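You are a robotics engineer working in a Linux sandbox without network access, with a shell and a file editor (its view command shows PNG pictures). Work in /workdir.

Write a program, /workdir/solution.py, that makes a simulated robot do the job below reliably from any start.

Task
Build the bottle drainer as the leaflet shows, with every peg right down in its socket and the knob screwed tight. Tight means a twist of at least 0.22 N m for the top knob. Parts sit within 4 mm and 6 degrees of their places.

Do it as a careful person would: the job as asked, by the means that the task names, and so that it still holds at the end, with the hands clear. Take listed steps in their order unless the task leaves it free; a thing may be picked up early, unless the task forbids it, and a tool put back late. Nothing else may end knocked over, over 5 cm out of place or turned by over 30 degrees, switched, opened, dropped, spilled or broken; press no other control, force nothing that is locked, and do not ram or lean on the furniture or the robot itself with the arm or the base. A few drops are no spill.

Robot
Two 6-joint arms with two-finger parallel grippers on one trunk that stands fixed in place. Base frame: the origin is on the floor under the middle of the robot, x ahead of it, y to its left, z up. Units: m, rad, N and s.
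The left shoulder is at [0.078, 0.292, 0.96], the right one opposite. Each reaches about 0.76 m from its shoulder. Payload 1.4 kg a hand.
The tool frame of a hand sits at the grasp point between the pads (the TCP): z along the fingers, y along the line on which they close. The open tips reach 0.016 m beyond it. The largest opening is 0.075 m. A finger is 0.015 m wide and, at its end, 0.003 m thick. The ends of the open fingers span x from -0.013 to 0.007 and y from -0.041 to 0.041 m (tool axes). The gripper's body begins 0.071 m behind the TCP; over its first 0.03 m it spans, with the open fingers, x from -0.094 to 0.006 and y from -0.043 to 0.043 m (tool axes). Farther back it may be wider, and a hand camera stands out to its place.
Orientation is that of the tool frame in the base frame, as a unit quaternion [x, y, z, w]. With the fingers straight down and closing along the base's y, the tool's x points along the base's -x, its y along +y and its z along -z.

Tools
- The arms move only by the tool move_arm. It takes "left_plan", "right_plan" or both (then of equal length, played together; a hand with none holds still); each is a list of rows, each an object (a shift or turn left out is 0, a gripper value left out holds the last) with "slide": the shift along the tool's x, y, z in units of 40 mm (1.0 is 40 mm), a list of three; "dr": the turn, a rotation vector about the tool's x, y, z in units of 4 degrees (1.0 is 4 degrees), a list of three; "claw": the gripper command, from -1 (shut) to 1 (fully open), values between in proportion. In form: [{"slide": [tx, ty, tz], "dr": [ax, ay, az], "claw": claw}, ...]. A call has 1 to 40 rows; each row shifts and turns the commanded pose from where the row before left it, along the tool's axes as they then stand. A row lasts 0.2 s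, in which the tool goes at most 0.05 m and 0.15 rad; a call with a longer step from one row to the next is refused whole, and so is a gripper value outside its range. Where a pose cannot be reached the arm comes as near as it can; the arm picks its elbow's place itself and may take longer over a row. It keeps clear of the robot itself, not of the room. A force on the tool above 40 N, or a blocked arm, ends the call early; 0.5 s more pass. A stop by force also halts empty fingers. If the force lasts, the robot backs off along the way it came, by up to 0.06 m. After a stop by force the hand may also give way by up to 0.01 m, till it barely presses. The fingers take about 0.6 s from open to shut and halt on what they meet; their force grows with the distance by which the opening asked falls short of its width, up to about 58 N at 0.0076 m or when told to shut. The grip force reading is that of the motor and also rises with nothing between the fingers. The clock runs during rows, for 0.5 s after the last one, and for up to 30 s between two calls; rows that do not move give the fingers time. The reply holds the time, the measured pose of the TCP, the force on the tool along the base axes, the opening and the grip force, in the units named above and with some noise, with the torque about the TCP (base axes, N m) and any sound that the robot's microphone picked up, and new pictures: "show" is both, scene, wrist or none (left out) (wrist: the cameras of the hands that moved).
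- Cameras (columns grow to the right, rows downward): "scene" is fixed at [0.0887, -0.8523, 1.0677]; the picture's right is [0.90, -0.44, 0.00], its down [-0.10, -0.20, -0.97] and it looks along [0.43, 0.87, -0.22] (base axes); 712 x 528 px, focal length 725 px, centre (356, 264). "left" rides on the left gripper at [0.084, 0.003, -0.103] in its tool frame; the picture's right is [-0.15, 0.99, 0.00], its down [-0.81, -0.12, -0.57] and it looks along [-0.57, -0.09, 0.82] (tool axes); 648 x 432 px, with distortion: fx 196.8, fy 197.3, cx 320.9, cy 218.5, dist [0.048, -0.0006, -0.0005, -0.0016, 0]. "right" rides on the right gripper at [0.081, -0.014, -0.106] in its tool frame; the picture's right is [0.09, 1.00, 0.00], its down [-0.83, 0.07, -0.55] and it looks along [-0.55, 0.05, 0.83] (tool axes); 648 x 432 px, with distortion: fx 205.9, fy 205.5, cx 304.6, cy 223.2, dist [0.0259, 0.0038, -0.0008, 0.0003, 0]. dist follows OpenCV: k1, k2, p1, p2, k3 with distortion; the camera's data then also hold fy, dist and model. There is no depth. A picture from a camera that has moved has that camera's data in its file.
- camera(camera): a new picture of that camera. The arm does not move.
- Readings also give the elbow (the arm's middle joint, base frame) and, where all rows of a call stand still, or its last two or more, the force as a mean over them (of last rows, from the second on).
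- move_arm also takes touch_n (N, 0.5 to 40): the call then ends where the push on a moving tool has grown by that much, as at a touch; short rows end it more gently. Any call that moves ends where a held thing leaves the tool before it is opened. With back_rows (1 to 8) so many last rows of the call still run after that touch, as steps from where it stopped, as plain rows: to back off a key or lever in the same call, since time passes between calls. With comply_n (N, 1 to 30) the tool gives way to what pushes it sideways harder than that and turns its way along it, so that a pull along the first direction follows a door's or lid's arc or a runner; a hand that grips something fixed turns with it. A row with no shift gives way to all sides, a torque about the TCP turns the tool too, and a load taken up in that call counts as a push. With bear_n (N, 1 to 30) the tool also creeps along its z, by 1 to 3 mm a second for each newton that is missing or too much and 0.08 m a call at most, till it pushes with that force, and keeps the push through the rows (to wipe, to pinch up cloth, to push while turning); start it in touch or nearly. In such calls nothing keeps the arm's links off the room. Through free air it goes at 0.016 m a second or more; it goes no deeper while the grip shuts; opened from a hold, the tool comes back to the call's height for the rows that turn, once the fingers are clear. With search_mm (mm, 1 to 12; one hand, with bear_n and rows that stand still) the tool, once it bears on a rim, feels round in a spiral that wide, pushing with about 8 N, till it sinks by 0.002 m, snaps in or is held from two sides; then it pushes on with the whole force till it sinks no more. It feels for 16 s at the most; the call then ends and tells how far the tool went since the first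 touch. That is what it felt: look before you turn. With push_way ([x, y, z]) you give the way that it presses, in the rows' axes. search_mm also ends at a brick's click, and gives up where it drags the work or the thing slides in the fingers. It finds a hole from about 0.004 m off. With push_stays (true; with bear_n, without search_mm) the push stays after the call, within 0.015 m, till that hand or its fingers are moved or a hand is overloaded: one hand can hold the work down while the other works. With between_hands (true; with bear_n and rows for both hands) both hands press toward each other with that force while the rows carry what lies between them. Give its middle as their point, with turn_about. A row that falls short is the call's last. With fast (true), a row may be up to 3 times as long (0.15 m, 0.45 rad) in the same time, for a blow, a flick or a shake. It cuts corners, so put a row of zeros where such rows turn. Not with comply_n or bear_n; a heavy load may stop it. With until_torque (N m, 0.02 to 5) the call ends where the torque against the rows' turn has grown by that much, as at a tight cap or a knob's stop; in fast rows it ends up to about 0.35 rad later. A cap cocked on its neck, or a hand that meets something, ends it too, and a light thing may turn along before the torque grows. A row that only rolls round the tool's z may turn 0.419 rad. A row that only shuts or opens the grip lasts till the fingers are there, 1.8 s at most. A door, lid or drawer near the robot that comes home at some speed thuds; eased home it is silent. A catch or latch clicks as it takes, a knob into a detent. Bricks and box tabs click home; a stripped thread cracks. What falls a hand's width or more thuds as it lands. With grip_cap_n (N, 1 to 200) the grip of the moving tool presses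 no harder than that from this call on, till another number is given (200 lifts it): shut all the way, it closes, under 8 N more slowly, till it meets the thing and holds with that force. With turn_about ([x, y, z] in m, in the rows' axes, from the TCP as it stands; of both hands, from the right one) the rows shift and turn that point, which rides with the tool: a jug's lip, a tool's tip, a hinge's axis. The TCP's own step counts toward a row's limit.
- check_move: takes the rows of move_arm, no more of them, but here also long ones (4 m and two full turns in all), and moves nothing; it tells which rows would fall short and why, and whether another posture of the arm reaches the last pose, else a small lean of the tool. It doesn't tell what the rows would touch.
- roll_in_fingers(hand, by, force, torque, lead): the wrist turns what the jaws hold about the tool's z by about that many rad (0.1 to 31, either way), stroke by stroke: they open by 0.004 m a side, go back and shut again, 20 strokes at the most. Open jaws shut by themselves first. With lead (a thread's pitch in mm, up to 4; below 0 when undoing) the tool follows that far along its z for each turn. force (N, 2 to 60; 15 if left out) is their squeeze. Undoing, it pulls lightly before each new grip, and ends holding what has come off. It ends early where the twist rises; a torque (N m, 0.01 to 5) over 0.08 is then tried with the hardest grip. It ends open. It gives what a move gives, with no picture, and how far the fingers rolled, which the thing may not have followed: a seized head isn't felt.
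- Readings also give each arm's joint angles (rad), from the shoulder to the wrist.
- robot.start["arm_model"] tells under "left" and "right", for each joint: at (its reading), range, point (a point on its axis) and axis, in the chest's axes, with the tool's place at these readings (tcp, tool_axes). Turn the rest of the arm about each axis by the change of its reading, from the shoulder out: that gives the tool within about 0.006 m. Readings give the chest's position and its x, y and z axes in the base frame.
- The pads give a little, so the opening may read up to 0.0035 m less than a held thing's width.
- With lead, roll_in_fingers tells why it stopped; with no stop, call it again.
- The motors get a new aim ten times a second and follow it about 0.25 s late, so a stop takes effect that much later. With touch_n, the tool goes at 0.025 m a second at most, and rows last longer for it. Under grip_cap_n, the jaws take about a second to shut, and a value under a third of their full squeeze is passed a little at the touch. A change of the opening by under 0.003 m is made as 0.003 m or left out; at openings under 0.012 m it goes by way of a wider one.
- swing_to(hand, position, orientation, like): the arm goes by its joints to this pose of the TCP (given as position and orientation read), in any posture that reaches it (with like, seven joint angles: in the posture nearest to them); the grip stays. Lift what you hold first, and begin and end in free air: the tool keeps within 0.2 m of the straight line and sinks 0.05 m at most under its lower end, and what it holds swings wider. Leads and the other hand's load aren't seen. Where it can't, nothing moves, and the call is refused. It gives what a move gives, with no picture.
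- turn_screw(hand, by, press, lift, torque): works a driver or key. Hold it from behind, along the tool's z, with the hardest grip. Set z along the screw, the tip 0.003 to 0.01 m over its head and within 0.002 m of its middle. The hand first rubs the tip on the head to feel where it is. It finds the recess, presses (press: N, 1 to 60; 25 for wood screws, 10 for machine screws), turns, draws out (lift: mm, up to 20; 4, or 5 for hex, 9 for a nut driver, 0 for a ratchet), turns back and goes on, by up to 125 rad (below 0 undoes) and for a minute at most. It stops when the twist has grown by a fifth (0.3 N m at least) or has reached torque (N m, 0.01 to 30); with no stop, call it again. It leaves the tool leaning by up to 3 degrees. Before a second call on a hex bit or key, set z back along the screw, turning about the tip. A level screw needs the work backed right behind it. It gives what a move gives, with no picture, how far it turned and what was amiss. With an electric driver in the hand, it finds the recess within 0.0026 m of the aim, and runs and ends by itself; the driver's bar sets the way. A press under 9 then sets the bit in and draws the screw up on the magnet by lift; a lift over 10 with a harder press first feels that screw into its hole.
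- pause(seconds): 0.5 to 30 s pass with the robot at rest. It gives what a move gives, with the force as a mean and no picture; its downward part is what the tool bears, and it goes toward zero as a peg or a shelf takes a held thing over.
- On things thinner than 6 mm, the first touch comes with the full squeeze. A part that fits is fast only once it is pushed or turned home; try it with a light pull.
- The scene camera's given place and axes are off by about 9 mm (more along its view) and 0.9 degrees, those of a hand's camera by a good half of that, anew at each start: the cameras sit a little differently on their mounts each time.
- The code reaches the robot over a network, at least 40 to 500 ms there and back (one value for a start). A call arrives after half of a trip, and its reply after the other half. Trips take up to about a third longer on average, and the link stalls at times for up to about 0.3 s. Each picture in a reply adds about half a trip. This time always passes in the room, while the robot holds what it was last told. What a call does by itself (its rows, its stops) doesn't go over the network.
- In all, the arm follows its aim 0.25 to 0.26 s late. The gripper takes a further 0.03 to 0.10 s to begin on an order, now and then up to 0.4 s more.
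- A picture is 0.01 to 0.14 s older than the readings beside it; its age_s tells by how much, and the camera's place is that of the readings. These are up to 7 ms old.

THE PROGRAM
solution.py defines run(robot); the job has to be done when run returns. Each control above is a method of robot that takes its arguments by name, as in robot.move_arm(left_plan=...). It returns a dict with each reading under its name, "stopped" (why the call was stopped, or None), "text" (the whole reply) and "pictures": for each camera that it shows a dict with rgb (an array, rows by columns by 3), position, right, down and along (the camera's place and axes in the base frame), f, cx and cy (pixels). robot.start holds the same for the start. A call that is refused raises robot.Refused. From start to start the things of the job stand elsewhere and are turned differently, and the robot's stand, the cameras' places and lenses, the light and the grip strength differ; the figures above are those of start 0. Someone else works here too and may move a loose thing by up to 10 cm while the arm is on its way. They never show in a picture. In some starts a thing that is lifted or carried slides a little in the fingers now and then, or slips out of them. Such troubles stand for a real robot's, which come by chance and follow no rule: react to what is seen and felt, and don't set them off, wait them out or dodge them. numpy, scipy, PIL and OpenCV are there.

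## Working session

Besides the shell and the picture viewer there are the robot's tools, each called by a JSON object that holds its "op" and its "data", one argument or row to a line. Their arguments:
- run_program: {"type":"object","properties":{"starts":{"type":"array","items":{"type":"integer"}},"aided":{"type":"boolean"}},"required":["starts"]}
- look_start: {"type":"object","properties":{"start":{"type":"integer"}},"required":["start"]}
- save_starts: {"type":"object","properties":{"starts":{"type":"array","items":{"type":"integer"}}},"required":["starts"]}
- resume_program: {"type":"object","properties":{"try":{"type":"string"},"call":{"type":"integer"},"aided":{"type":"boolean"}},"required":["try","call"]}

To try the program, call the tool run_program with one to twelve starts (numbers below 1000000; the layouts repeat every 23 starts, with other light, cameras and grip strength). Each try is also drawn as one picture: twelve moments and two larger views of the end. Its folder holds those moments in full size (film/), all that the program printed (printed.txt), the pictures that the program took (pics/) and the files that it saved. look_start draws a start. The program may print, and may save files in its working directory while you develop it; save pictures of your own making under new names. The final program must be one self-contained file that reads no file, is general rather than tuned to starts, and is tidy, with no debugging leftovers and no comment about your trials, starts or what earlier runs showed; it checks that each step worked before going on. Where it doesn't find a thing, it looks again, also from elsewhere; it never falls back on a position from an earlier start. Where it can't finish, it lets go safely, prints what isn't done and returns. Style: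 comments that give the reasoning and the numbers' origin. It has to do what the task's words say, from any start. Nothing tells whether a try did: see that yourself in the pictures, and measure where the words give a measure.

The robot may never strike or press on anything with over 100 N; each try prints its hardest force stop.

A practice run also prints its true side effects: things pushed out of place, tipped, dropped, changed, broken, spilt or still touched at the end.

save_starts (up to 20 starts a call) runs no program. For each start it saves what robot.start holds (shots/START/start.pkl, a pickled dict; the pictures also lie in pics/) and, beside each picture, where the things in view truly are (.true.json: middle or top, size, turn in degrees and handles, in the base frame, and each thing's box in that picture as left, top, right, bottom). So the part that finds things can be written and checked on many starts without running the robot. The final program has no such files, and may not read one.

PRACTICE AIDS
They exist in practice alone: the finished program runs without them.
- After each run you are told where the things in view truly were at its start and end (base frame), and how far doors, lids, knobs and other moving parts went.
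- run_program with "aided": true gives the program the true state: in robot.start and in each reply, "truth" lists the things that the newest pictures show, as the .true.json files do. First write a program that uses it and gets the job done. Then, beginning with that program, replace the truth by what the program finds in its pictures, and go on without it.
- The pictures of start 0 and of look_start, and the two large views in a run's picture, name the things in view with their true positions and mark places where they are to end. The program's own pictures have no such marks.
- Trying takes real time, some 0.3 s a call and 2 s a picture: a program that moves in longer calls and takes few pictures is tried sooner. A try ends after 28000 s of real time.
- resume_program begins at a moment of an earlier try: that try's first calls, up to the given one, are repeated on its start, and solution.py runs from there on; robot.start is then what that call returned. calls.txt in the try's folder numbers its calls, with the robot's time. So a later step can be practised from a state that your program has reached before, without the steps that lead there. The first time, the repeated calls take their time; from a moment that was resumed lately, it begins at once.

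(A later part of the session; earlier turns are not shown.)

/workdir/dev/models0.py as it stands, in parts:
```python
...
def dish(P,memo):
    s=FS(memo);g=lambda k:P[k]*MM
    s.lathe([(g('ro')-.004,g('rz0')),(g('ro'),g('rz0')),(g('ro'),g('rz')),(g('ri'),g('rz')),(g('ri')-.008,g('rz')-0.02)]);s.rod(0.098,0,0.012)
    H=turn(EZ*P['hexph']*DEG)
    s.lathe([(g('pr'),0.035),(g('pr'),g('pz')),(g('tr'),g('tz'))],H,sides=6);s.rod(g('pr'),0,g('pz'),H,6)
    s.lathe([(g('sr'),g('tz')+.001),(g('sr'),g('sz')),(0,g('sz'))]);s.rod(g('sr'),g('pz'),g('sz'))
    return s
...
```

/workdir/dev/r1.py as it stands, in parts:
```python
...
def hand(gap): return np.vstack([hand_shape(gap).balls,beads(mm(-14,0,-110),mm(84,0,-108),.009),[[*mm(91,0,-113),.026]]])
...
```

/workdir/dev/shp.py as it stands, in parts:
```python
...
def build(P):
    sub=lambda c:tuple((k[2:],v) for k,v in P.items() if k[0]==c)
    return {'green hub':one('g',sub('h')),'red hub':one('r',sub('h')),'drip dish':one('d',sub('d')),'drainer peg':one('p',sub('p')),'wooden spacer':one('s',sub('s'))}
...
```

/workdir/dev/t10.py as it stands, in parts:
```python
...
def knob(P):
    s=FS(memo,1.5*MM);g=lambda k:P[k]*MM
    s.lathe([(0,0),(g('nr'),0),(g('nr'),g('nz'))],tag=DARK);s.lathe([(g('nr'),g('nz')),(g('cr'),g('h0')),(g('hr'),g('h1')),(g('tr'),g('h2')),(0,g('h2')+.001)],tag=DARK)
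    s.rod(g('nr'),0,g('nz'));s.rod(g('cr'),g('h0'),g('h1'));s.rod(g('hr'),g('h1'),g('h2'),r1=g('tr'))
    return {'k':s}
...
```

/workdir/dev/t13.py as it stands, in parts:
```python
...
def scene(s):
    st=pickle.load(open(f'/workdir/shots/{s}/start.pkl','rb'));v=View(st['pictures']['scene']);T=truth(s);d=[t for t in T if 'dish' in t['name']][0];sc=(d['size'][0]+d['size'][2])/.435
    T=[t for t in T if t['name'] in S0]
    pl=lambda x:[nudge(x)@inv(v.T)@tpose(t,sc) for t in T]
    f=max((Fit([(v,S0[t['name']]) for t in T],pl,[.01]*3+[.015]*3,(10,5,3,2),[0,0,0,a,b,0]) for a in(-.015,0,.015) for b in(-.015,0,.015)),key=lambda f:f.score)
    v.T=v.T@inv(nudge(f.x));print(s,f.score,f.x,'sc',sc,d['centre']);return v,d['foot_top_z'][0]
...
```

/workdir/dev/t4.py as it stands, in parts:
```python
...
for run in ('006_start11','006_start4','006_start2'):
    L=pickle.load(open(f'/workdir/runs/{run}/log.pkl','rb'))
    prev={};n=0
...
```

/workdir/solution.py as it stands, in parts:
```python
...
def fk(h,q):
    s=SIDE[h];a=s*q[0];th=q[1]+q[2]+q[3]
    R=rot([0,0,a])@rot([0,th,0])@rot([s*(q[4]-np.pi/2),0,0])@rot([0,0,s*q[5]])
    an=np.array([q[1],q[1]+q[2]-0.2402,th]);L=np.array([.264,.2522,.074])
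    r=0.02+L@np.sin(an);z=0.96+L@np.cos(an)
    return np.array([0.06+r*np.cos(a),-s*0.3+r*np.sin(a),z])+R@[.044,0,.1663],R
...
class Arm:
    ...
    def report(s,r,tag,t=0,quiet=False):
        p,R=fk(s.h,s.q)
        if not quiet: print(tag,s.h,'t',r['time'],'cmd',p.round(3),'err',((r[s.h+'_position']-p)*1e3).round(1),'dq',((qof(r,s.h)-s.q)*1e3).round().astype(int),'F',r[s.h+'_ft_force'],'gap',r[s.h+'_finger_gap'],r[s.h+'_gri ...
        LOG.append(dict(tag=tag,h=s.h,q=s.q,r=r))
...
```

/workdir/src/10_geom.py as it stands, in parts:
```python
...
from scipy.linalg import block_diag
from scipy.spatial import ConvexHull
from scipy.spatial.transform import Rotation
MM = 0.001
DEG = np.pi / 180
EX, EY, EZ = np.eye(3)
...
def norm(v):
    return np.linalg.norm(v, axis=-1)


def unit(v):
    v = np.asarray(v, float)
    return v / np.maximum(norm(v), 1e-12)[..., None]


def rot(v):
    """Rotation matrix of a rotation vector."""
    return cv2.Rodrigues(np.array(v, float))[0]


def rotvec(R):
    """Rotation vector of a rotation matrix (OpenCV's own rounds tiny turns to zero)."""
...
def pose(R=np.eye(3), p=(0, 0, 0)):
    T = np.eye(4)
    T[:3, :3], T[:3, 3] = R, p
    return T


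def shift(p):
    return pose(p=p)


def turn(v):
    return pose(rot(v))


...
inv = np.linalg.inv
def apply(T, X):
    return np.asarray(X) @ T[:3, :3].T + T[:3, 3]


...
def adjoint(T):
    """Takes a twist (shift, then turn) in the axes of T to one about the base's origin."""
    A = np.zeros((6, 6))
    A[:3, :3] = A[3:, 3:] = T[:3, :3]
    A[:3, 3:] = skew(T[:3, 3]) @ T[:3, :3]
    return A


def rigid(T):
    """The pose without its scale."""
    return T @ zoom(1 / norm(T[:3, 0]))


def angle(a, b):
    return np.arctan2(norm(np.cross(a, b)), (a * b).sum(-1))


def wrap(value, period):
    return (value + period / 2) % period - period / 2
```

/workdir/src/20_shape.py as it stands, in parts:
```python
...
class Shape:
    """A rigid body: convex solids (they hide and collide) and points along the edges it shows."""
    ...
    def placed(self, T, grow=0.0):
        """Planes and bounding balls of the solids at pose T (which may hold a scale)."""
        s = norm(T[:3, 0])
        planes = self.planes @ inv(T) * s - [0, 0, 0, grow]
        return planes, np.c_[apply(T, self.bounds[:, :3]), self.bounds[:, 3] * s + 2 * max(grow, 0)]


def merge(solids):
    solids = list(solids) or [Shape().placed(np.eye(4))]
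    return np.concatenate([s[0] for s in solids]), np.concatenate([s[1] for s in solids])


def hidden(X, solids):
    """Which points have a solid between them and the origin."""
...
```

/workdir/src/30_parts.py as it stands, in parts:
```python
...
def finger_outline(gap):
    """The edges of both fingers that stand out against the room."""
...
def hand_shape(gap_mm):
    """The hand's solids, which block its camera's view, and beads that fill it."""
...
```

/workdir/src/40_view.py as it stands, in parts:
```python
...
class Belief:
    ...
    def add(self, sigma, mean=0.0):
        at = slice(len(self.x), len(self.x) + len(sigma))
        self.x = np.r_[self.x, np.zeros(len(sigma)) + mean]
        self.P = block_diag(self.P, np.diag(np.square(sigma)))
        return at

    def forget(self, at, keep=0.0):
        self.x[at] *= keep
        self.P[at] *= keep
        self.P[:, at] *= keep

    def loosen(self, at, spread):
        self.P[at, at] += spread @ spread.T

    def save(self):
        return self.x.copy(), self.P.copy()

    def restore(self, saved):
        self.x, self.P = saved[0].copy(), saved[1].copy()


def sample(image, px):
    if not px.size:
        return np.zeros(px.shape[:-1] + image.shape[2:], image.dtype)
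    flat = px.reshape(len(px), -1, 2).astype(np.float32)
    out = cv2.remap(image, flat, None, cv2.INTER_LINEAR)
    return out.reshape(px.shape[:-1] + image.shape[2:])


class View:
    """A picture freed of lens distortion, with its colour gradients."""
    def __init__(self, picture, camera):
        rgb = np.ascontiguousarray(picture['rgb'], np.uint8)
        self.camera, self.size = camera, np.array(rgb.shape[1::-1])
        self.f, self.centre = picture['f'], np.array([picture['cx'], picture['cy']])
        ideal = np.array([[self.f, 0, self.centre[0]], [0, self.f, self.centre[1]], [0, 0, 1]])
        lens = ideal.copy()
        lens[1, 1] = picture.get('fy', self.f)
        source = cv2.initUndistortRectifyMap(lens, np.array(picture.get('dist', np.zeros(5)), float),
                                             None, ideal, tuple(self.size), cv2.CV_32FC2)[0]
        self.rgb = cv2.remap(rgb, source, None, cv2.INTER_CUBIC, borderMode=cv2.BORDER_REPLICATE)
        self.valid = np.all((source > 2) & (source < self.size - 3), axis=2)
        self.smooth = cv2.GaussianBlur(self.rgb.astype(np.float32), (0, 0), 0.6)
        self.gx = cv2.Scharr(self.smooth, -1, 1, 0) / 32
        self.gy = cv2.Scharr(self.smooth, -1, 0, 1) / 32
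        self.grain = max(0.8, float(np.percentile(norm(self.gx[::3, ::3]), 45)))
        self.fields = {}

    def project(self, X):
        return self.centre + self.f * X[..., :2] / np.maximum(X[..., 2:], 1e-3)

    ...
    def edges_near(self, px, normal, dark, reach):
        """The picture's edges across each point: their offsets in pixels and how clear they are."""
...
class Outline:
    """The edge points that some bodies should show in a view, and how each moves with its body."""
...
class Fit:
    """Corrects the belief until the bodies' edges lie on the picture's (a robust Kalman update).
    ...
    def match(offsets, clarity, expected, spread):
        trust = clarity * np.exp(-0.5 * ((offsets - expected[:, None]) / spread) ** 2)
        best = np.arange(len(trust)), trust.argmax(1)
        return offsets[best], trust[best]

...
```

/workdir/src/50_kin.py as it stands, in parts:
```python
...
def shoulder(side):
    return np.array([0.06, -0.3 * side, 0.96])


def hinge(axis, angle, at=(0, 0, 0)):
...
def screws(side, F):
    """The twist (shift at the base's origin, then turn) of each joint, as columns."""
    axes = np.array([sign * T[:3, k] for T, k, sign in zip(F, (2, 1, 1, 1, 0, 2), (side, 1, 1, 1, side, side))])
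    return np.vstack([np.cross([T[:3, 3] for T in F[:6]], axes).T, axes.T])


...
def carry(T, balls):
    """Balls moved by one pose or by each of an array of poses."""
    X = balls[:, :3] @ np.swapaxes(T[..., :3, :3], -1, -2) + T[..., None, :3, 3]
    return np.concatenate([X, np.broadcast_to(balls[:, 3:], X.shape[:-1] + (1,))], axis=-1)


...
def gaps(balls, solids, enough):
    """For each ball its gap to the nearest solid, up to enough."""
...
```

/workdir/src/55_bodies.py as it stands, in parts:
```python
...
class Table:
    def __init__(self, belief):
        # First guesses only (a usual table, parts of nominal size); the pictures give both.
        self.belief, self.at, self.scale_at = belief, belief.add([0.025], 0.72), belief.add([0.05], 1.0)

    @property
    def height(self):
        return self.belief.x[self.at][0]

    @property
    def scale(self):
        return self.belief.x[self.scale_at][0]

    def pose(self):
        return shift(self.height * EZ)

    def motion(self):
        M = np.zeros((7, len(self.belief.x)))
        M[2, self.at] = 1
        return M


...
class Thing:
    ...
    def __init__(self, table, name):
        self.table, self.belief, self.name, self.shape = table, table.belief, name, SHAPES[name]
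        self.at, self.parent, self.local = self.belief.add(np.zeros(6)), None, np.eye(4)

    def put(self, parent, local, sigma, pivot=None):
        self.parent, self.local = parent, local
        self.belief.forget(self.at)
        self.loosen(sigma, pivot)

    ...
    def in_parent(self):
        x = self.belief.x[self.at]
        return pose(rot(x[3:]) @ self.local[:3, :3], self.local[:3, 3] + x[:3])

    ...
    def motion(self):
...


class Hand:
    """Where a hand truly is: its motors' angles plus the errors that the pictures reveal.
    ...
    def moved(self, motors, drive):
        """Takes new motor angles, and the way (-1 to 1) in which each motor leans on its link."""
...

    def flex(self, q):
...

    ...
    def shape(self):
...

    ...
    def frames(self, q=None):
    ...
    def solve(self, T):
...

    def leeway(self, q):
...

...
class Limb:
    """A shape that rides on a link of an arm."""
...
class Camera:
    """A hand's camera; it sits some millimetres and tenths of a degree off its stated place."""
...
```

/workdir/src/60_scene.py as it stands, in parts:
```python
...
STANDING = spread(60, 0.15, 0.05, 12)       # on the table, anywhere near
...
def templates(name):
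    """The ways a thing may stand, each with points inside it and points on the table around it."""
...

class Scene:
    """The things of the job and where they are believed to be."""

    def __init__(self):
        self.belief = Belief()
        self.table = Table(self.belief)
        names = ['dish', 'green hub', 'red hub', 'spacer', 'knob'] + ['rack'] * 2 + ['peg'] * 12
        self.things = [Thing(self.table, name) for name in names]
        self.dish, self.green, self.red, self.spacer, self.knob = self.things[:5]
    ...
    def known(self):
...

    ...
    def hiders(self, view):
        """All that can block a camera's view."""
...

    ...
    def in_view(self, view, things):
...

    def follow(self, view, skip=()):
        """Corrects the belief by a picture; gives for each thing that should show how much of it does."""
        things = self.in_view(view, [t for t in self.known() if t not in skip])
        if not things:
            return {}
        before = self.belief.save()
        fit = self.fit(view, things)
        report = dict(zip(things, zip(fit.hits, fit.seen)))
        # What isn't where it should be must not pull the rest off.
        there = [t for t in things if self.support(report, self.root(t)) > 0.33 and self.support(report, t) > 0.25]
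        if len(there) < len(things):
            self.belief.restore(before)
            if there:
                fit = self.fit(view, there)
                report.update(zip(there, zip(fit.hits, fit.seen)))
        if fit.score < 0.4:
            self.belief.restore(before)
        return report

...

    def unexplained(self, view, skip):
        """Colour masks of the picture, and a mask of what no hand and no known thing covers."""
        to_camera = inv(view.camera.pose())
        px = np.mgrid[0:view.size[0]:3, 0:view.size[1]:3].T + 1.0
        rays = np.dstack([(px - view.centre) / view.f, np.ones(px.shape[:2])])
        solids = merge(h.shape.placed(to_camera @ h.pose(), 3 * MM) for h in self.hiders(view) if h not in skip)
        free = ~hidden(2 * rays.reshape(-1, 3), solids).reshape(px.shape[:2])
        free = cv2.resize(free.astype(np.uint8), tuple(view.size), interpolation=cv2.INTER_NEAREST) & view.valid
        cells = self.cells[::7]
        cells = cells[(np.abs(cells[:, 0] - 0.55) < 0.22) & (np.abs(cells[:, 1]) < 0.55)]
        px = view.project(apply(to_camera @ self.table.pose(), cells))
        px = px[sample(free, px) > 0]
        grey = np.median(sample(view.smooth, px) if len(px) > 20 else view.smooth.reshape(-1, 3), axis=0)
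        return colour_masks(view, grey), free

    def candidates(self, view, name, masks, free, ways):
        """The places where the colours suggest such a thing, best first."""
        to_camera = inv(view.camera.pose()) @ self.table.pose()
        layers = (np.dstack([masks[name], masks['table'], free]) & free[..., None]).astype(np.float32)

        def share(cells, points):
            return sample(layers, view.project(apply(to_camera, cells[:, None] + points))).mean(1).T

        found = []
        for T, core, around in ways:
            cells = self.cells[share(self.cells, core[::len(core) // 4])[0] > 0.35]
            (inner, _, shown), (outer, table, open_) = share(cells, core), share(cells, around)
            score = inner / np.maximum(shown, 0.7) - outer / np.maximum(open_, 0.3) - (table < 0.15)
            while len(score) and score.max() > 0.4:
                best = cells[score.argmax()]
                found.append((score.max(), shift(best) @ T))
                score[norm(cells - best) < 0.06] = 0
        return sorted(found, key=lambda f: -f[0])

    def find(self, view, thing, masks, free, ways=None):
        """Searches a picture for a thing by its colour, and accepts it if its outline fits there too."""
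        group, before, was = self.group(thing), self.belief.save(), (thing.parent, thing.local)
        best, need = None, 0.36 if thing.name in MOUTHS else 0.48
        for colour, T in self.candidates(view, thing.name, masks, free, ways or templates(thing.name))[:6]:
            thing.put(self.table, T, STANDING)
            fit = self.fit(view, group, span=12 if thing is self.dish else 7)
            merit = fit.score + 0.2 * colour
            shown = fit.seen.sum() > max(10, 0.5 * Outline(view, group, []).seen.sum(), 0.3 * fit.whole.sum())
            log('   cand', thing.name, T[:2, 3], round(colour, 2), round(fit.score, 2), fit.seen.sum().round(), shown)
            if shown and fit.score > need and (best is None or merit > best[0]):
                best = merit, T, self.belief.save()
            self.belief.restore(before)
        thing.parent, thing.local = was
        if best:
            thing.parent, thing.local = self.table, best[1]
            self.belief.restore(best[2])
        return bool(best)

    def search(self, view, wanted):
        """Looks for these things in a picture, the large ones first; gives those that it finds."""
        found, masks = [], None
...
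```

```bash
cd /workdir && python - <<'E'
import re
p='src/55_bodies.py';s=open(p).read()
s=s.replace('''        self.at, self.parent, self.local = self.belief.add(np.zeros(6)), None, np.eye(4)
''','''        self.at, self.parent, self.local = self.belief.add(np.zeros(6)), None, np.eye(4)
        self.lost = False       # a picture has shown that it isn't where it is believed to be
''')
s=s.replace('''    @property
    def base(self):''','''    def pass_to(self, parent):
        """Gives it a new parent where it is, keeping what is known of its pose."""
        T, before = self.pose(), self.motion()
        self.parent, self.local = parent, rigid(inv(parent.pose()) @ T)
        self.belief.x[self.at] = 0
        after = self.motion()
        own, after[:, self.at] = after[:6, self.at].copy(), 0
        A, P = np.linalg.solve(own, (before - after)[:6]), self.belief.P
        P[self.at] = A @ P
        P[:, self.at] = P @ A.T

    @property
    def base(self):''')
open(p,'w').write(s)

p='src/60_scene.py';s=open(p).read()
a=s.index('    def follow(');b=s.index('    def unexplained')
s=s[:a]+'''    def follow(self, view):
        """Corrects the belief by a picture, and notes in the view how well each thing shows in it."""
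        things, before = self.in_view(view, self.known()), self.belief.save()
        view.report = {}
        while things:
            fit = self.fit(view, things)
            view.report.update(zip(things, zip(fit.hits, fit.seen, fit.whole)))
            # What isn't where it should be must not pull the rest off.
            there = [t for t in things if self.support(view, t) > 0.25 and self.support(view, self.root(t)) > 0.33]
            if len(there) == len(things) and fit.score > 0.4:
                break
            self.belief.restore(before)
            things = there if len(there) < len(things) else []

    @staticmethod
    def root(thing):
        return Scene.root(thing.parent) if isinstance(thing.parent, Thing) else thing

    def tally(self, view, thing):
        return np.sum([view.report.get(t, (0, 0, 0)) for t in self.group(thing)], axis=0)

    def support(self, view, thing):
        """The share of a thing's expected edges, and of those of what it bears, that the view has."""
        hits, seen, _ = self.tally(view, thing)
        return hits / max(seen, 4)

    def shows(self, view, thing):
        """True if the view shows the thing where it is believed to be, False if not, None if it can't tell."""
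        _, seen, whole = self.tally(view, thing)
        if seen < 12 or seen < min(0.4 * whole, 80):
            return None
        return bool(self.support(view, thing) > enough(thing))

    def update(self, view):
        """Follows the known things in a picture and searches it for those that are missing."""
        self.follow(view)
        loose = [t for t in self.things if t.parent in (None, self.table)]
        for thing in loose:
            if self.shows(view, thing) is not None:
                thing.lost = not self.shows(view, thing)
        self.search(view, [t for t in loose if t.lost or not t.parent])

'''+s[b:]
a=s.index('    def candidates(')
s=s[:a]+'''    def candidates(self, view, name, masks, free, ways):
        """The poses at which the colours suggest such a thing: a few at each of the likeliest places."""
        to_camera = inv(view.camera.pose()) @ self.table.pose()
        layers = (np.dstack([masks[name], masks['table'], free]) & free[..., None]).astype(np.float32)

        def share(cells, points):
            return sample(layers, view.project(apply(to_camera, cells[:, None] + points))).mean(1).T

        scores = np.zeros((len(ways), len(self.cells)))
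        for score, (_, core, around) in zip(scores, ways):
            i = share(self.cells, core[::len(core) // 4])[0] > 0.35
            (inner, _, shown), (outer, table, open_) = share(self.cells[i], core), share(self.cells[i], around)
            score[i] = inner / np.maximum(shown, 0.7) - outer / np.maximum(open_, 0.3) - (table < 0.15)
        for _ in range(4):
            near = norm(self.cells - self.cells[scores.max(0).argmax()]) < norm(ways[0][2]).min()
            local = scores * near
            for k in np.argsort(-local.max(1))[:6]:
                if local[k].max() > max(0.4, local.max() - 0.25):
                    yield local[k].max(), shift(self.cells[local[k].argmax()]) @ ways[k][0]
            scores[:, near] = 0

    def find(self, view, thing, masks, free):
        """Searches a picture for a thing by its colour, and accepts it if its outline fits there too."""
        group, before, was = self.group(thing), self.belief.save(), (thing.parent, thing.local)
        best = None
        for colour, T in self.candidates(view, thing.name, masks, free, templates(thing.name)):
            thing.put(self.table, T, STANDING)
            fit = self.fit(view, group, span=12 if thing is self.dish else 8)
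            merit = fit.score + 0.2 * colour
            shown = fit.seen.sum() > max(10, 0.65 * Outline(view, group, []).seen.sum(), 0.35 * fit.whole.sum())
            log(2, '   cand', thing.name, T[:2, 3], round(colour, 2), round(fit.score, 2), fit.seen.sum().round(), shown)
            if shown and fit.score > enough(thing) + 0.07 and (best is None or merit > best[0]):
                best = merit, T, self.belief.save(), fit
            self.belief.restore(before)
        thing.parent, thing.local = was
        if best:
            _, thing.local, after, fit = best
            thing.parent, thing.lost = self.table, False
            self.belief.restore(after)
            view.report.update(zip(group, zip(fit.hits, fit.seen, fit.whole)))
            log(1, '   found', thing.name, thing.pose()[:2, 3], round(fit.score, 2))
        return bool(best)

    def search(self, view, wanted):
        """Looks for these things in a picture, the large ones first."""
        wanted, masks = sorted(wanted, key=lambda t: list(SHAPES).index(t.name)), None
        for thing in list(wanted):
            masks = masks or self.unexplained(view, [t for t in self.things if self.root(t) in wanted])
            if self.find(view, thing, *masks):
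                wanted.remove(thing)
                masks = None


'''
s=s.replace('''class Scene:''','''def enough(thing):
    """The share of its edges that a thing shows at the least; a hub's own faces differ little in shade."""
    return 0.34 if thing.name in MOUTHS else 0.47


class Scene:''')
open(p,'w').write(s)
p='src/40_view.py';s=open(p).read()
s=s.replace("        self.fields = {}\n","        self.fields, self.report = {}, {}\n")
open(p,'w').write(s)
E
cat > src/70_arm.py <<'E'
# ---------------------------------------------------------------- driving an arm

class Trouble(Exception):
    """A step went otherwise than planned."""


def wrench(force, point, torque=(0, 0, 0)):
    """A force through a point, and a torque, as force and moment about the base's origin."""
    return np.r_[force, np.cross(point, force) + torque]


class Arm:
    """Leads a hand through true postures, making up for its errors, friction and softness.

    Each motor is a spring between its aim and its angle. So the aim has to lead by the friction,
    and by the give under any force that the hand is to exert; what it leads by beyond that tells
    the force that the hand meets.
    """

    FRICTION = np.array([4, 14, 10, 12, 7, 6]) * 1e-3   # rad that a moving motor usually trails by
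    ROW = 0.044, 0.14       # m and rad: a little under what move_arm allows in a row

    def __init__(self, robot, belief, name, side):
        self.robot, self.name, self.side, self.hand = robot, name, side, Hand(belief, side)
        self.leads = np.array([-self.FRICTION, self.FRICTION])      # backward and forward; kept up to date
        self.aim, self.give, self.opening = self.motors(robot.start), np.zeros(6), OPEN
        self.read(robot.start)
        self.camera = Camera(self.hand, robot.start['pictures'][name])

    def motors(self, reply):
        """The motors' angles; they come rounded to 0.1 degree, and the TCP's reading refines them."""
        q = np.delete(reply[f'{self.name}_joint angles'], 2)
        F = frames(self.side, q)
        J = (adjoint(shift(-F[6][:3, 3])) @ screws(self.side, F))[:3]
        return q + J.T @ np.linalg.solve(J @ J.T + 0.02 * np.eye(3), reply[f'{self.name}_position'] - F[6][:3, 3])

    def read(self, reply):
        motors = self.motors(reply)
        self.hand.moved(motors, np.tanh((self.aim - motors) / 0.001))
        self.hand.gap = max(0.0, reply[f'{self.name}_finger_gap'])

    def relax(self):
        """Sets the aim to where the arm is; after a stop this also makes the aim known again."""
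        self.aim, self.give = np.clip(self.hand.motors, LOW + 0.01, HIGH - 0.01), np.zeros(6)
        T = fk(self.side, self.aim)
        try:
            self.read(self.robot.swing_to(hand=self.name, position=T[:3, 3].tolist(),
                                          orientation=Rotation.from_matrix(T[:3, :3]).as_quat().tolist(),
                                          like=np.insert(self.aim, 2, 0).tolist()))
        except self.robot.Refused as why:
            print(f'The {self.name} arm could not be set to its reading: {why}')

    def aims(self, path, wrenches):
        """The aims that take the hand through these postures while it exerts these wrenches."""
        at, lead = self.hand.q, np.clip(self.aim - self.give - self.hand.motors, *self.leads)
        for q, load in zip(path, np.broadcast_to(wrenches, (len(path), 6))):
            wanted = np.where(q > at, self.leads[1], self.leads[0])
            at, lead = q, wanted + (lead - wanted) * np.exp(-np.abs(q - at) / 0.0008)
            self.give = load @ screws(self.side, frames(self.side, q)) / STIFFNESS
            ahead = lead + self.give
            aim = q - self.hand.error - self.hand.flex(q) + Hand.PLAY * np.tanh(ahead / 0.001) + ahead
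            yield np.clip(aim, LOW - [0, 0, 0.1, 0, 0, 0] + 0.008, HIGH - 0.008)

    def rows(self, start, end):
        """The rows of move_arm from one aim to the next."""
        for n in itertools.count(1):
            T = fk(self.side, np.linspace(start, end, n + 1))
            steps = [(D[:3, 3], rotvec(D)) for D in inv(T[:-1]) @ T[1:]]
            if np.all(norm(np.array(steps)) < self.ROW):
                return [{'slide': (p / 0.04).tolist(), 'dr': (r / (4 * DEG)).tolist()} for p, r in steps]

    def play(self, path, wrenches=np.zeros(6), opening=None, free=False):
        """Runs through true postures. A move in free air also shows how great the friction is now."""
        rows, before = [], self.hand.motors
        for aim in self.aims(path, wrenches):
            rows += self.rows(self.aim, aim)
            self.aim = aim
        rows.append({'slide': [0, 0, 0]})
        if opening is not None:
            self.opening, rows[0]['claw'] = opening, float(2 * opening / OPEN - 1)
        for first in range(0, len(rows), 40):
            reply = self.robot.move_arm(**{f'{self.name}_plan': rows[first:first + 40]})
            self.read(reply)
            if reply['stopped'] or 'out of reach' in reply['text']:
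                self.relax()
                raise Trouble(f'the {self.name} arm stopped short ({reply["stopped"] or "out of reach"})')
        if free:
            lead = self.aim - self.give - self.hand.motors
            went = self.hand.motors - before
            last = path[-1] - path[-2] if len(path) > 1 else went
            for j in np.flatnonzero((np.abs(went) > 0.003) & (np.abs(last) > 0.0005)):
                way, most = int(last[j] > 0), 2.5 * self.FRICTION[j]
                self.leads[way, j] += 0.6 * (np.clip(lead[j], -most, most) - self.leads[way, j])
            self.leads.sort(axis=0)

    def line(self, T, step):
        """The postures along the straight way to a pose, about this far apart."""
        start = self.hand.pose()
        move, spin = T[:3, 3] - start[:3, 3], rotvec(T @ inv(start))
        n = int(np.ceil((norm(move) + 0.1 * norm(spin)) / step + 1e-6))
        path = self.hand.solve(np.array([pose(rot(k * spin) @ start[:3, :3], start[:3, 3] + k * move)
                                         for k in np.arange(1, n + 1) / n]))
        if self.hand.leeway(path).min() < -0.03:
            raise Trouble(f"the way is beyond the {self.name} arm's reach")
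        return path

    def slide(self, T, step=6 * MM, **how):
        self.play(self.line(T, step), **how)

    def jaws(self, opening):
        """Opens or shuts the fingers, with the arm bearing on nothing."""
        self.play([self.hand.q] * 3, opening=opening)

    def miss(self, T, tip):
        """How far the hand is off pose T, and how each joint would change that.

        It is judged at tip, a pose in the tool's axes: sideways errors count in full, those along
        its z for a third, and a degree of turn as much as 0.4 mm.
        """
        now = self.hand.pose() @ tip
        weights = np.array([1, 1, 0.33, 0.023, 0.023, 0.023])
        D = inv(now) @ T @ tip
        return (weights * np.r_[D[:3, 3], rotvec(D)],
                weights[:, None] * adjoint(inv(now)) @ screws(self.side, self.hand.frames()))

    def trim(self, T, tip, within):
        """Takes out a small miss. Each joint that moves sticks and slips, so as few as will do are used."""
        for _ in range(6):
            miss, J = self.miss(T, tip)
            if norm(miss) < within:
                break
            plans = []
            for used in itertools.product((0, 1), repeat=6):
                step = np.linalg.lstsq(np.vstack([J * used, 0.01 * np.eye(6)]), np.r_[miss, np.zeros(6)], rcond=None)[0]
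                scatter = np.where(step * self.hand.drive > 0, 0.0012, 0.0022) * used * norm(J.T)
                plans.append((norm(np.r_[J @ step - miss, scatter]), step * used))
            step = min(plans, key=lambda p: p[0])[1]
            q0 = self.hand.q  # dev
            self.play([self.hand.q + step], free=True)
            log(1, '   trim', (miss * 1e3).round(1), (step * 1e3).round(1), ((self.hand.q - q0) * 1e3).round(1), (self.miss(T, tip)[0][:3] * 1e3).round(1))

    def strain(self):
        """The motors' torques in N m, friction included."""
        return STIFFNESS * (self.aim - self.hand.motors)

    def view(self):
        return View(self.robot.camera(camera=self.name)['pictures'][self.name], self.camera)


E
cat > src/75_space.py <<'E'
# ---------------------------------------------------------------- planning moves

DOWN = turn(np.pi * EY)     # the hand pointing straight down, with its camera toward the robot


def slant(heading, pitch):
    """The hand turned to a heading, with its fingers raised forward from straight down by pitch."""
    return hinge(2, heading) @ hinge(1, -np.asarray(pitch)) @ DOWN


class Space:
    """The room that one arm has, with its fingers so far open and with what it holds."""

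    MARGIN = 18 * MM        # on the way from one place to another
    LEEWAY = 0.05           # rad kept from the joints' limits

    def __init__(self, scene, arm, opening=None, ignore=()):
        self.hand = arm.hand
        things = [t for t in scene.known() if t not in ignore]
        other = next(c for c in scene.cameras if c is not arm.camera)
        limbs = [Limb(other.hand, k, s) for k, s in [*LINKS.items(), (6, other.shape), (6, other.hand.shape)]]
        self.solids = merge([BODY, *(limb.shape.placed(limb.pose(), 15 * MM) for limb in limbs),
                             *(t.shape.placed(t.pose()) for t in things if t.base is not arm.hand)])
        gap = max(arm.hand.gap, arm.opening) if opening is None else opening
        held = [carry(inv(arm.hand.pose()) @ t.pose(), t.shape.balls) for t in things if t.base is arm.hand]
        self.balls = np.vstack([hand_shape(int(round(gap / MM))).balls, arm.camera.shape.balls, *held])
        # What isn't found yet may stand anywhere, so the arm stays above its height.
        unknown = [0.24 if t is scene.dish else 0.13 for t in [scene.dish, *scene.racks] if not t.parent]
        self.floor = scene.table.height + max(unknown, default=0)

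    def spheres(self, q):
        F = self.hand.frames(q)
        return np.concatenate([carry(F[6], self.balls), *(carry(F[k], s.balls) for k, s in LINKS.items())], axis=-2)

    def clearance(self, q):
        B = self.spheres(q)
        return np.minimum(gaps(B, self.solids, 0.03), B[..., 2] - B[..., 3] - self.floor).min(-1)

    def cost(self, poses, least=4 * MM):
        """Rates rows of poses that belong together: the nearer a limit or a thing the worse, inf if barred."""
        q = self.hand.solve(poses)
        room = self.hand.leeway(q).min(-1)
        ok = room > self.LEEWAY
        clear, cost = self.clearance(q[ok]).min(-1, initial=1), np.full(room.shape, np.inf)
        twisted = norm(q[ok][:, 0, 4:] - [np.pi / 2, 0]) ** 2
        cost[ok] = np.where(clear > least, 0.25 * twisted + 2 * np.exp(-room[ok] / 0.1)
                            + 3 * np.exp(-np.maximum(clear, 0) / 0.006), np.inf)
        return cost

    def route(self, goal):
        """Postures along a clear way to a posture: the shortest through a net of raised stopovers."""
        start, rng = self.hand.q, np.random.default_rng(0)
        ends = np.array([start, goal])
        at_ends = self.clearance(ends)
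        # Beyond the work stand the leaflet, bottles and a wall: no stopover lies farther out than need be.
        farthest = max(0.56, norm(self.spheres(ends)[..., :2] - shoulder(self.hand.side)[:2]).max() + 0.02)

        def between(a, b, step):
            return np.linspace(a, b, 2 + int(norm((b - a) * LEVER) / step))[1:]

        def clear(q):
            # Near either end there is only as much room as that end leaves.
            need = (at_ends - 2 * MM + 0.15 * norm((q[:, None] - ends) * LEVER)).min(1)
            return self.clearance(q) > np.minimum(need, self.MARGIN)

        for count, scatter in ((0, 0), (60, 0.12), (200, 0.35)):
            stops = start + np.clip(rng.uniform(-0.2, 1.2, (count, 1)), 0, 1) * (goal - start)
            stops += rng.uniform(0, 3 * scatter, (count, 2)) @ [[0, -1, 0, 0.5, 0, 0], [0, -0.3, -1, 0.8, 0, 0]]
            stops += rng.normal(0, scatter, (count, 6)) * [0.6, 0.3, 0.3, 1, 1, 1]
            stops = stops[self.hand.leeway(stops) > self.LEEWAY]
            out = norm(self.spheres(stops)[..., :2] - shoulder(self.hand.side)[:2]).max(1, initial=0)
            nodes = np.vstack([ends, stops[clear(stops) & (out < farthest)]])
            length, passed = norm((nodes[:, None] - nodes) * LEVER) + 0.03, set()
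            for _ in range(150):
                total, towards = dijkstra(length, indices=1, return_predecessors=True)
                if np.isinf(total[0]):
                    break
                legs = [(0, towards[0])]
                while legs[-1][1] != 1:
                    legs.append((legs[-1][1], towards[legs[-1][1]]))
                for a, b in legs:
                    if (a, b) not in passed and not clear(between(nodes[a], nodes[b], 0.01)).all():
                        length[a, b] = length[b, a] = np.inf
                        break
                    passed.add((a, b))
                else:
                    path = np.vstack([start, *(between(nodes[a], nodes[b], 0.035) for a, b in legs)])
                    return np.vstack([path[1:-1], path[-1] + 0.3 * (path[-2] - path[-1]), goal])
        raise Trouble('there is no clear way for the arm')

    def viewpoint(self, camera, point, distance, pitch, aside=0.0):
        """A posture from which the camera sees a point, as near to the view asked for as can be."""
        to_point = point - shoulder(self.hand.side)
        turned, tilted, farther, skewed = np.array(list(itertools.product(
            np.arange(-60, 61, 20) * DEG, np.arange(-30, 46, 15) * DEG, (1, 1.25, 1.6, 2.1), (-0.5, 0, 0.5)))).T
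        T = slant(np.arctan2(to_point[1], to_point[0]) + aside + turned, pitch + tilted)
        # The part of the picture that the fingers leave free lies a little off the tool's z.
        sight = distance * farther[:, None] * unit([-0.22, 0, 0.97] + skewed[:, None] * EY)
        T[:, :3, 3] = point - (T[:, :3, :3] @ (camera.mount[:3, 3] + sight)[..., None])[..., 0]
        cost = self.cost(T[:, None], self.MARGIN) + 2 * turned ** 2 + 3 * tilted ** 2 + 3 * np.log(farther) + skewed ** 2
        planes, bounds = self.solids
        for k in np.argsort(cost)[:np.isfinite(cost).sum()]:
            eye = apply(T[k], camera.mount[:3, 3])
            short = (point - eye) * (1 - 0.06 / norm(point - eye))
            if not hidden(short[None], (planes @ shift(eye), bounds - [*eye, 0]))[0]:
                return self.hand.solve(T[k])
        raise Trouble('there is no place to look from')


E
sed -i 's/^from scipy.spatial import ConvexHull/from scipy.sparse.csgraph import dijkstra\nfrom scipy.spatial import ConvexHull/' src/10_geom.py
cat > src/80_job.py <<'E'
# ---------------------------------------------------------------- looking about

class Crew:
    """Both arms and what their cameras have shown."""

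    # Spots whose views together cover an arm's half of the table.
    SPOTS = (0.42, 0.44), (0.66, 0.36), (0.6, 0.06), (0.42, 0.14)

    def __init__(self, robot):
        self.scene = Scene()
        self.table, self.dish = self.scene.table, self.scene.dish
        self.arms = [Arm(robot, self.scene.belief, name, side) for name, side in (('left', -1), ('right', 1))]
        self.scene.cameras = [arm.camera for arm in self.arms]

    def other(self, arm):
        return self.arms[arm is self.arms[0]]

    def nearest(self, point):
        return sorted(self.arms, key=lambda arm: norm(point - shoulder(arm.side)))

    @staticmethod
    def rest(arm):
        """The posture in which an arm waits: drawn in, high, and turned away from the work."""
        return arm.hand.solve(shift((0.27, -0.47 * arm.side, 1.03)) @ slant(-0.7 * arm.side, 25 * DEG))

    def park(self, arm):
        if norm((self.rest(arm) - arm.hand.q) * LEVER) > 0.04:
            arm.play(Space(self.scene, arm).route(self.rest(arm)), free=True)

    def go(self, arm, q, opening=None):
        space = Space(self.scene, arm, None if opening is None else max(opening, arm.opening))
        arm.play(space.route(q), opening=opening, free=True)

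    def look(self, arm):
        view = arm.view()
        T0 = arm.hand.pose()  # dev
        self.scene.update(view)
        trace(self, arm, view, T0)
        return view

    def look_at(self, arm, point, distance, pitch, aside=0.0):
        self.park(self.other(arm))
        self.go(arm, Space(self.scene, arm).viewpoint(arm.camera, np.array(point), distance, pitch, aside))
        return self.look(arm)

    def wake(self):
        """Lifts both hands above the post's height and finds how each camera sits, from its own fingers."""
        for arm in self.arms:
            arm.relax()
            x, y, z = arm.hand.pose()[:3, 3]
            heading = arm.side * arm.hand.q[0]
            up = arm.hand.solve(shift((x, y, max(z, 1.02))) @ slant(heading, np.arange(10, 70, 10) * DEG))
            arm.play(np.linspace(arm.hand.q, up[np.argmax(arm.hand.leeway(up) > 0.1)], 7), opening=OPEN)
        for arm in self.arms:
            self.park(arm)
            fit = Fit(self.scene.belief, arm.view(), [Limb(arm.hand, 6, finger_outline(OPEN))], [])
            log(1, 'fingers', fit.score)

    def survey(self):
        for arm in self.arms:
            for x, y in self.SPOTS:
                self.look_at(arm, (x, -arm.side * y, self.table.height), 0.34, 20 * DEG)

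    def find_key(self):
        """Finds which way the post's hexagon faces, from its edges in close views from two sides."""
        belief, yaws = self.scene.belief, np.arange(0, 60, 5) * DEG
        top = apply(self.dish.pose(), 0.14 * EZ)
        arm, merit = self.nearest(top)[0], np.zeros(len(yaws))
        for aside in (-15 * DEG, 15 * DEG):
            self.dish.shape = SHAPES['dish']
            view = self.look_at(arm, apply(self.dish.pose(), 0.13 * EZ), 0.14, 45 * DEG, aside)
            before, self.dish.shape = belief.save(), KEYED_DISH
            for k, yaw in enumerate(yaws):
                self.dish.face(yaw, 1.5 * DEG)
                fit = self.scene.fit(view, [self.dish])
                merit[k] += fit.hits.sum() - 0.3 * fit.seen.sum()
                belief.restore(before)
            log(1, 'key', (merit - merit.max()).round())
        self.dish.face(yaws[merit.argmax()], 3 * DEG)
        self.scene.fit(view, [self.dish])
        trace(self, arm, view, arm.hand.pose())


E
python - <<'E'
p='/workdir/src/55_bodies.py';s=open(p).read()
s=s.replace('''    def pass_to(self''','''    def face(self, yaw, sigma):
        """Sets its turn about the parent's z anew."""
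        self.local = pose(rot(yaw * EZ), self.local[:3, 3])
        self.belief.forget(self.at.stop - 1)
        self.loosen(np.r_[np.zeros(5), sigma])

    def pass_to(self''')
open(p,'w').write(s)
E
cat > dev/dbg.py <<'E'
# development only: printing and overlays
import pickle, time, sys, traceback, zlib, base64
np.set_printoptions(suppress=True, linewidth=200, precision=3)
DBG = dict(level=0, n=0, calls=0, t=0, truth=[], file=None, save=True, states=True)
def log(level, *a):
    if DBG['file']: print(*a, file=DBG['file'], flush=True)
    if level <= DBG['level']: print(*a)
def overlay(scene, view, k=1.5, text=''):
    im = cv2.resize((255*(view.rgb/255.)**.8).astype(np.uint8), None, fx=k, fy=k, interpolation=cv2.INTER_CUBIC)
    if scene.known():
        o = Outline(view, scene.known(), scene.hiders(view))
        if len(o.px):
            tr = Fit.match(*view.edges_near(o.px, o.normal, o.dark, 2), np.zeros(len(o.px)), .9)[1]
            keep = np.diff(np.r_[0, np.cumsum(o.weight)//1]) > 0
            for p, t in zip(o.px[keep], tr[keep]):
                q = ((p+.5)*k-.5)*8
                cv2.circle(im, (int(q[0]), int(q[1])), 5, (0, 255, 255) if t > .35 else (255, 0, 255), -1, cv2.LINE_AA, 3)
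    im = np.ascontiguousarray(im[::-1, ::-1])
    cv2.putText(im, str(text), (5, 25), 0, 0.7, (255, 255, 0), 2)
    return im
class Pick(pickle.Pickler):
    def persistent_id(s, o):
        if isinstance(o, Spy): return 'robot'
        if isinstance(o, Shape):
            for k, v in [*SHAPES.items(), ('keyed', KEYED_DISH)]:
                if v is o: return 'shape:' + k
        if isinstance(o, type) and o.__module__ == Shape.__module__: return 'class:' + o.__name__
def dumps(o):
    import io; f = io.BytesIO(); Pick(f, 2).dump(o); return zlib.compress(f.getvalue(), 1)
def loads(b, robot=None):
    import io
    class Un(pickle.Unpickler):
        def persistent_load(s, i):
            if i == 'robot': return robot
            k, n = i.split(':')
            return globals()[n] if k == 'class' else {**SHAPES, 'keyed': KEYED_DISH}[n]
    return Un(io.BytesIO(zlib.decompress(b))).load()
def trace(crew, arm, view, T0):
    S = crew.scene; DBG['n'] += 1; E = inv(T0) @ arm.hand.pose()
    who = '<'.join(f.name for f in traceback.extract_stack()[-2:-6:-1] if f.name not in ('look', 'run'))
    rep = ' '.join('%s%s %.2f/%d' % (t.name[:3], '!' * t.lost, S.support(view, t), S.tally(view, t)[1]) for t in S.things if t in view.report and (t.name != 'peg' or t.parent not in S.racks))
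    log(1, 'P%d c%d t%.0f' % (DBG['n'], DBG['calls'], DBG['t']), arm.name, who, (E[:3, 3]*1e3).round(1), rep, 'z %.4f s %.3f' % (S.table.height, S.table.scale))
    for t in S.things:
        if t.parent is arm.hand: log(1, '   in hand', (t.in_parent()[:3, 3]*1e3).round(1), t.in_parent()[:3, 2], 'x', (S.belief.x[t.at]*1e3).round(1), 'gap', arm.hand.gap)
    if DBG['save']:
        cv2.imwrite('o%03d.jpg' % DBG['n'], overlay(S, view, 1.5, '%d %s %s' % (DBG['n'], arm.name[0], who))[..., ::-1], [1, 85])
def keep(crew, name):
    if DBG['states']: open('s_%s_c%d.bin' % (name, DBG['calls']), 'wb').write(dumps(crew))
class Spy:
    def __init__(s, robot):
        s.r = robot; s.start = robot.start; s.Refused = robot.Refused; DBG['file'] = open('dbg.txt', 'w'); DBG['truth'] = robot.start.get('truth', [])
    def __getattr__(s, n):
        def call(**kw):
            DBG['calls'] += 1
            r = getattr(s.r, n)(**kw); DBG['t'] = r.get('time', DBG['t'])
            if n != 'camera': DBG['last'] = r
            if r.get('truth'): DBG['truth'] = r['truth']
            odd = [l for l in r['text'].split('\n') if l and not l.startswith(('time', 'left', 'right', 'chest'))]
            if odd and n != 'camera': log(1, '   >>', n, DBG['calls'], odd)
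            return r
        return call
NAMES = {'drip dish': 'dish', 'wooden spacer': 'spacer', 'top knob': 'knob', 'drainer peg': 'peg', 'peg block': 'rack'}
def compare(crew, level=1):
    out = []
    for t in DBG['truth']:
        n = NAMES.get(t['name'], t['name']); c = [x for x in crew.scene.known() if x.name == n]
        if not c: continue
        mid = lambda x: apply(x.pose(), EZ * {'peg': .0575, 'dish': .1015, 'knob': .017, 'rack': .014}.get(n, .0275))
        x = min(c, key=lambda x: norm(mid(x) - t['centre']))
        if n == 'peg' and x.parent in crew.scene.racks and norm(mid(x) - t['centre']) < .012: continue
        out.append('%s %s' % (n[:3], ((mid(x) - t['centre']) * 1e3).round(1)) + (' %.1f' % wrap(np.arctan2(*x.pose()[1::-1, 0]) / DEG - t.get('yaw', 0), 60) if n in ('dish', *MOUTHS) else ''))
    log(level, '   vs truth', '; '.join(out))
E
cat > dev/build.py <<'E'
# build.py final | build.py dev [experiment.py] [state.bin]
import sys,glob,re,base64
src=''.join(open(f).read().rstrip('\n')+'\n\n\n' for f in sorted(glob.glob('/workdir/src/[0-9]*.py'))).rstrip('\n')+'\n'
if sys.argv[1]=='final':
    src=''.join(l for l in src.splitlines(True) if not re.match(r'\s*(log|trace|keep|compare)\(',l) and not l.rstrip().endswith('# dev'))
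else:
    src+='\n\n'+open('/workdir/dev/dbg.py').read()
    if len(sys.argv)>3: src+='\nSTATE=base64.b64decode(%r)\n'%base64.b64encode(open(sys.argv[3],'rb').read())
    if len(sys.argv)>2: src+='\n\n'+open(sys.argv[2]).read()
compile(src,'solution.py','exec')
open('/workdir/solution.py','w').write(src)
print(len(src.splitlines()),'lines')
E
cat > dev/x1.py <<'E'
def run(robot):
    c=Crew(Spy(robot));t0=time.time();T0=DBG['truth']
    try:
        c.wake();c.survey();keep(c,'survey')
        log(0,'missing',[t.name for t in c.scene.things[:7] if t.lost or not t.parent],'knob',c.scene.knob.parent and c.scene.knob.pose()[:2,3])
        c.find_key();DBG['truth']=T0;compare(c,0);keep(c,'key')
    except Exception: log(0,traceback.format_exc()[-700:])
    log(0,'real',time.time()-t0,time.process_time())
E
python dev/build.py dev dev/x1.py
```

```text
1540 lines
```

{"op": "run_program", "data": {
  "starts": [0],
  "aided": true
}}

```text
start 0: the program ran to its end; ended at 90 s after 30 calls; force stops 0; side effects: none; picture: runs/010_start0/film.png
truly, at the start (base frame, m): drip dish middle [0.528, 0.068, 0.821], turned 103.0 degrees; green hub middle [0.663, 0.302, 0.745], turned 139.0 degrees; red hub middle [0.385, -0.205, 0.745], turned -156.0 degrees; drainer peg middle [0.457, 0.347, 0.781], turned 25.0 degrees; drainer peg middle [0.505, 0.364, 0.781], turned 122.0 degrees; drainer peg middle [0.472, 0.304, 0.781], turned -92.0 degrees; drainer peg middle [0.521, 0.321, 0.781], turned 155.0 degrees; drainer peg middle [0.488, 0.26, 0.781], turned -114.0 degrees; drainer peg middle [0.536, 0.277, 0.781], turned 56.0 degrees; drainer peg middle [0.503, -0.199, 0.781], turned 107.0 degrees; drainer peg middle [0.553, -0.21, 0.781],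 turned 155.0 degrees; drainer peg middle [0.494, -0.244, 0.781], turned -107.0 degrees; drainer peg middle [0.544, -0.255, 0.781], turned 65.0 degrees; drainer peg middle [0.484, -0.289, 0.781], turned 137.0 degrees; drainer peg middle [0.534, -0.3, 0.781], turned 88.0 degrees; wooden spacer middle [0.733, -0.239, 0.745], turned 170.0 degrees
truly, at the end (base frame, m): drip dish middle [0.528, 0.068, 0.821], turned 103.0 degrees; green hub middle [0.663, 0.302, 0.745], turned 139.0 degrees; red hub middle [0.385, -0.205, 0.745], turned -156.0 degrees; drainer peg middle [0.457, 0.347, 0.781], turned 25.0 degrees; drainer peg middle [0.505, 0.364, 0.781], turned 122.0 degrees; drainer peg middle [0.472, 0.304, 0.781], turned -92.0 degrees; drainer peg middle [0.521, 0.321, 0.781], turned 155.0 degrees; drainer peg middle [0.488, 0.26, 0.781], turned -114.0 degrees; drainer peg middle [0.536, 0.277, 0.781], turned 56.0 degrees; drainer peg middle [0.503, -0.199, 0.781], turned 107.0 degrees; drainer peg middle [0.553, -0.21, 0.781], turned 155.0 degrees; drainer peg middle [0.494, -0.244, 0.781], turned -107.0 degrees; drainer peg middle [0.544, -0.255, 0.781], turned 65.0 degrees; drainer peg middle [0.484, -0.289, 0.781], turned 137.0 degrees; drainer peg middle [0.534, -0.3, 0.781], turned 88.0 degrees; wooden spacer middle [0.733, -0.239, 0.745], turned 170.0 degrees
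missing [] knob [0.649 0.411]
   vs truth dis [ 6.2 -1.  -0.5] -0.7; gre [ 5.2 -1.2 -0.7] -0.4; red [ 5.3 -1.  -0.7] -0.4; spa [ 6.6 -2.4 -0.6]
real 75.09582853317261 13.43797965
```

```bash
cd /workdir && cat > dev/m.py <<'E'
# m.py run n n n ... [c] : montage of overlays (c: centre crop)
import sys,cv2,numpy as np,glob
run=glob.glob('/workdir/runs/'+sys.argv[1].replace('_','_start'))[0]
a=sys.argv[2:];crop='c' in a;ns=[]
for x in a:
    if '-' in x: ns+=range(int(x.split('-')[0]),int(x.split('-')[1])+1)
    elif x!='c': ns.append(int(x))
ims=[cv2.imread(f'{run}/o{n:03d}.jpg') for n in ns];ims=[i for i in ims if i is not None]
if crop: ims=[np.vstack([i[:32,:480],i[180:648,246:726]]) for i in ims];n=min(4,len(ims))
elif len(ims)>2: ims=[cv2.resize(i,(648,432),interpolation=cv2.INTER_AREA) for i in ims];n=3 if len(ims)!=4 else 2
else: n=len(ims)
while len(ims)%n: ims.append(ims[0]*0)
cv2.imwrite('/workdir/dev/a.jpg',np.vstack([np.hstack(ims[i:i+n]) for i in range(0,len(ims),n)]))
E
grep -v cand runs/010_start0/dbg.txt; python dev/m.py 010_0 1-4 9 11
```

```text
fingers 0.8703992318735643
fingers 0.7699501104254329
   found dish [0.516 0.068] 0.67
   found rack [0.491 0.307] 0.72
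   found knob [0.637 0.4  ] 0.66
P1 c10 t21 left look_at<survey [-2.8  0.9  0.3] dis 0.67/249 kno 0.66/16 rac 0.72/266 z 0.7241 s 1.005
   found green hub [0.665 0.305] 0.55
P2 c12 t30 left look_at<survey [0.7 0.3 2.5] dis 0.77/126 gre 0.55/208 kno 0.72/33 rac 0.82/358 z 0.7173 s 1.021
   found rack [ 0.524 -0.245] 0.73
   found red hub [ 0.39  -0.201] 0.62
   found spacer [ 0.739 -0.237] 0.59
P3 c14 t35 left look_at<survey [ 0.4  0.  -0.9] dis 0.75/280 gre 0.66/271 red 0.62/275 spa 0.59/26 rac 0.85/76 rac 0.73/313 z 0.7172 s 1.022
P4 c16 t42 left look_at<survey [-0.9 -0.3  0.5] dis 0.63/159 gre 0.44/129 red 0.52/160 kno 0.59/26 rac 0.80/359 rac 0.66/181 z 0.7161 s 1.026
P5 c19 t52 right look_at<survey [-4.8 -0.7  1. ] dis 0.81/46 red 0.62/407 spa 0.68/34 rac 0.73/372 z 0.7165 s 1.027
P6 c21 t57 right look_at<survey [0.8 0.1 1.8] dis 0.82/52 spa 0.74/47 rac 0.80/477 z 0.7156 s 1.027
P7 c23 t64 right look_at<survey [ 0.6 -0.2 -3.7] dis 0.63/270 gre 0.35/75 spa 0.74/58 kno 0.60/19 rac 0.73/371 rac 0.80/214 z 0.7170 s 1.028
P8 c25 t71 right look_at<survey [-0.1 -0.2  0. ] dis 0.58/107 red 0.56/312 spa 0.59/38 kno 0.49/3 rac 0.68/216 rac 0.73/324 z 0.7164 s 1.029
missing [] knob [0.649 0.411]
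P9 c28 t85 left look_at<find_key [ 0.4  0.3 -0. ] dis 0.73/257 red 0.66/294 spa 0.61/33 rac 0.70/315 z 0.7157 s 1.031
key [ -12.  -21.  -36. -104.  -16.  -10.   -6.   -4.    0.   -1.   -6.   -7.]
P10 c30 t89 left look_at<find_key [-0.1 -0.5  0.1] dis 0.73/263 gre 0.67/291 spa 0.68/42 rac 0.78/280 z 0.7159 s 1.030
key [ -15. -139. -149. -214. -119.  -14.   -9.   -4.   -0.    0.   -7.   -9.]
P11 c30 t89 left find_key<<module><_run_code [-0.  0.  0.] dis 0.73/263 gre 0.67/291 spa 0.68/42 rac 0.78/280 z 0.7160 s 1.030
   vs truth dis [ 6.2 -1.  -0.5] -0.7; gre [ 5.2 -1.2 -0.7] -0.4; red [ 5.3 -1.  -0.7] -0.4; spa [ 6.6 -2.4 -0.6]
real 75.09582853317261 13.43797965
```

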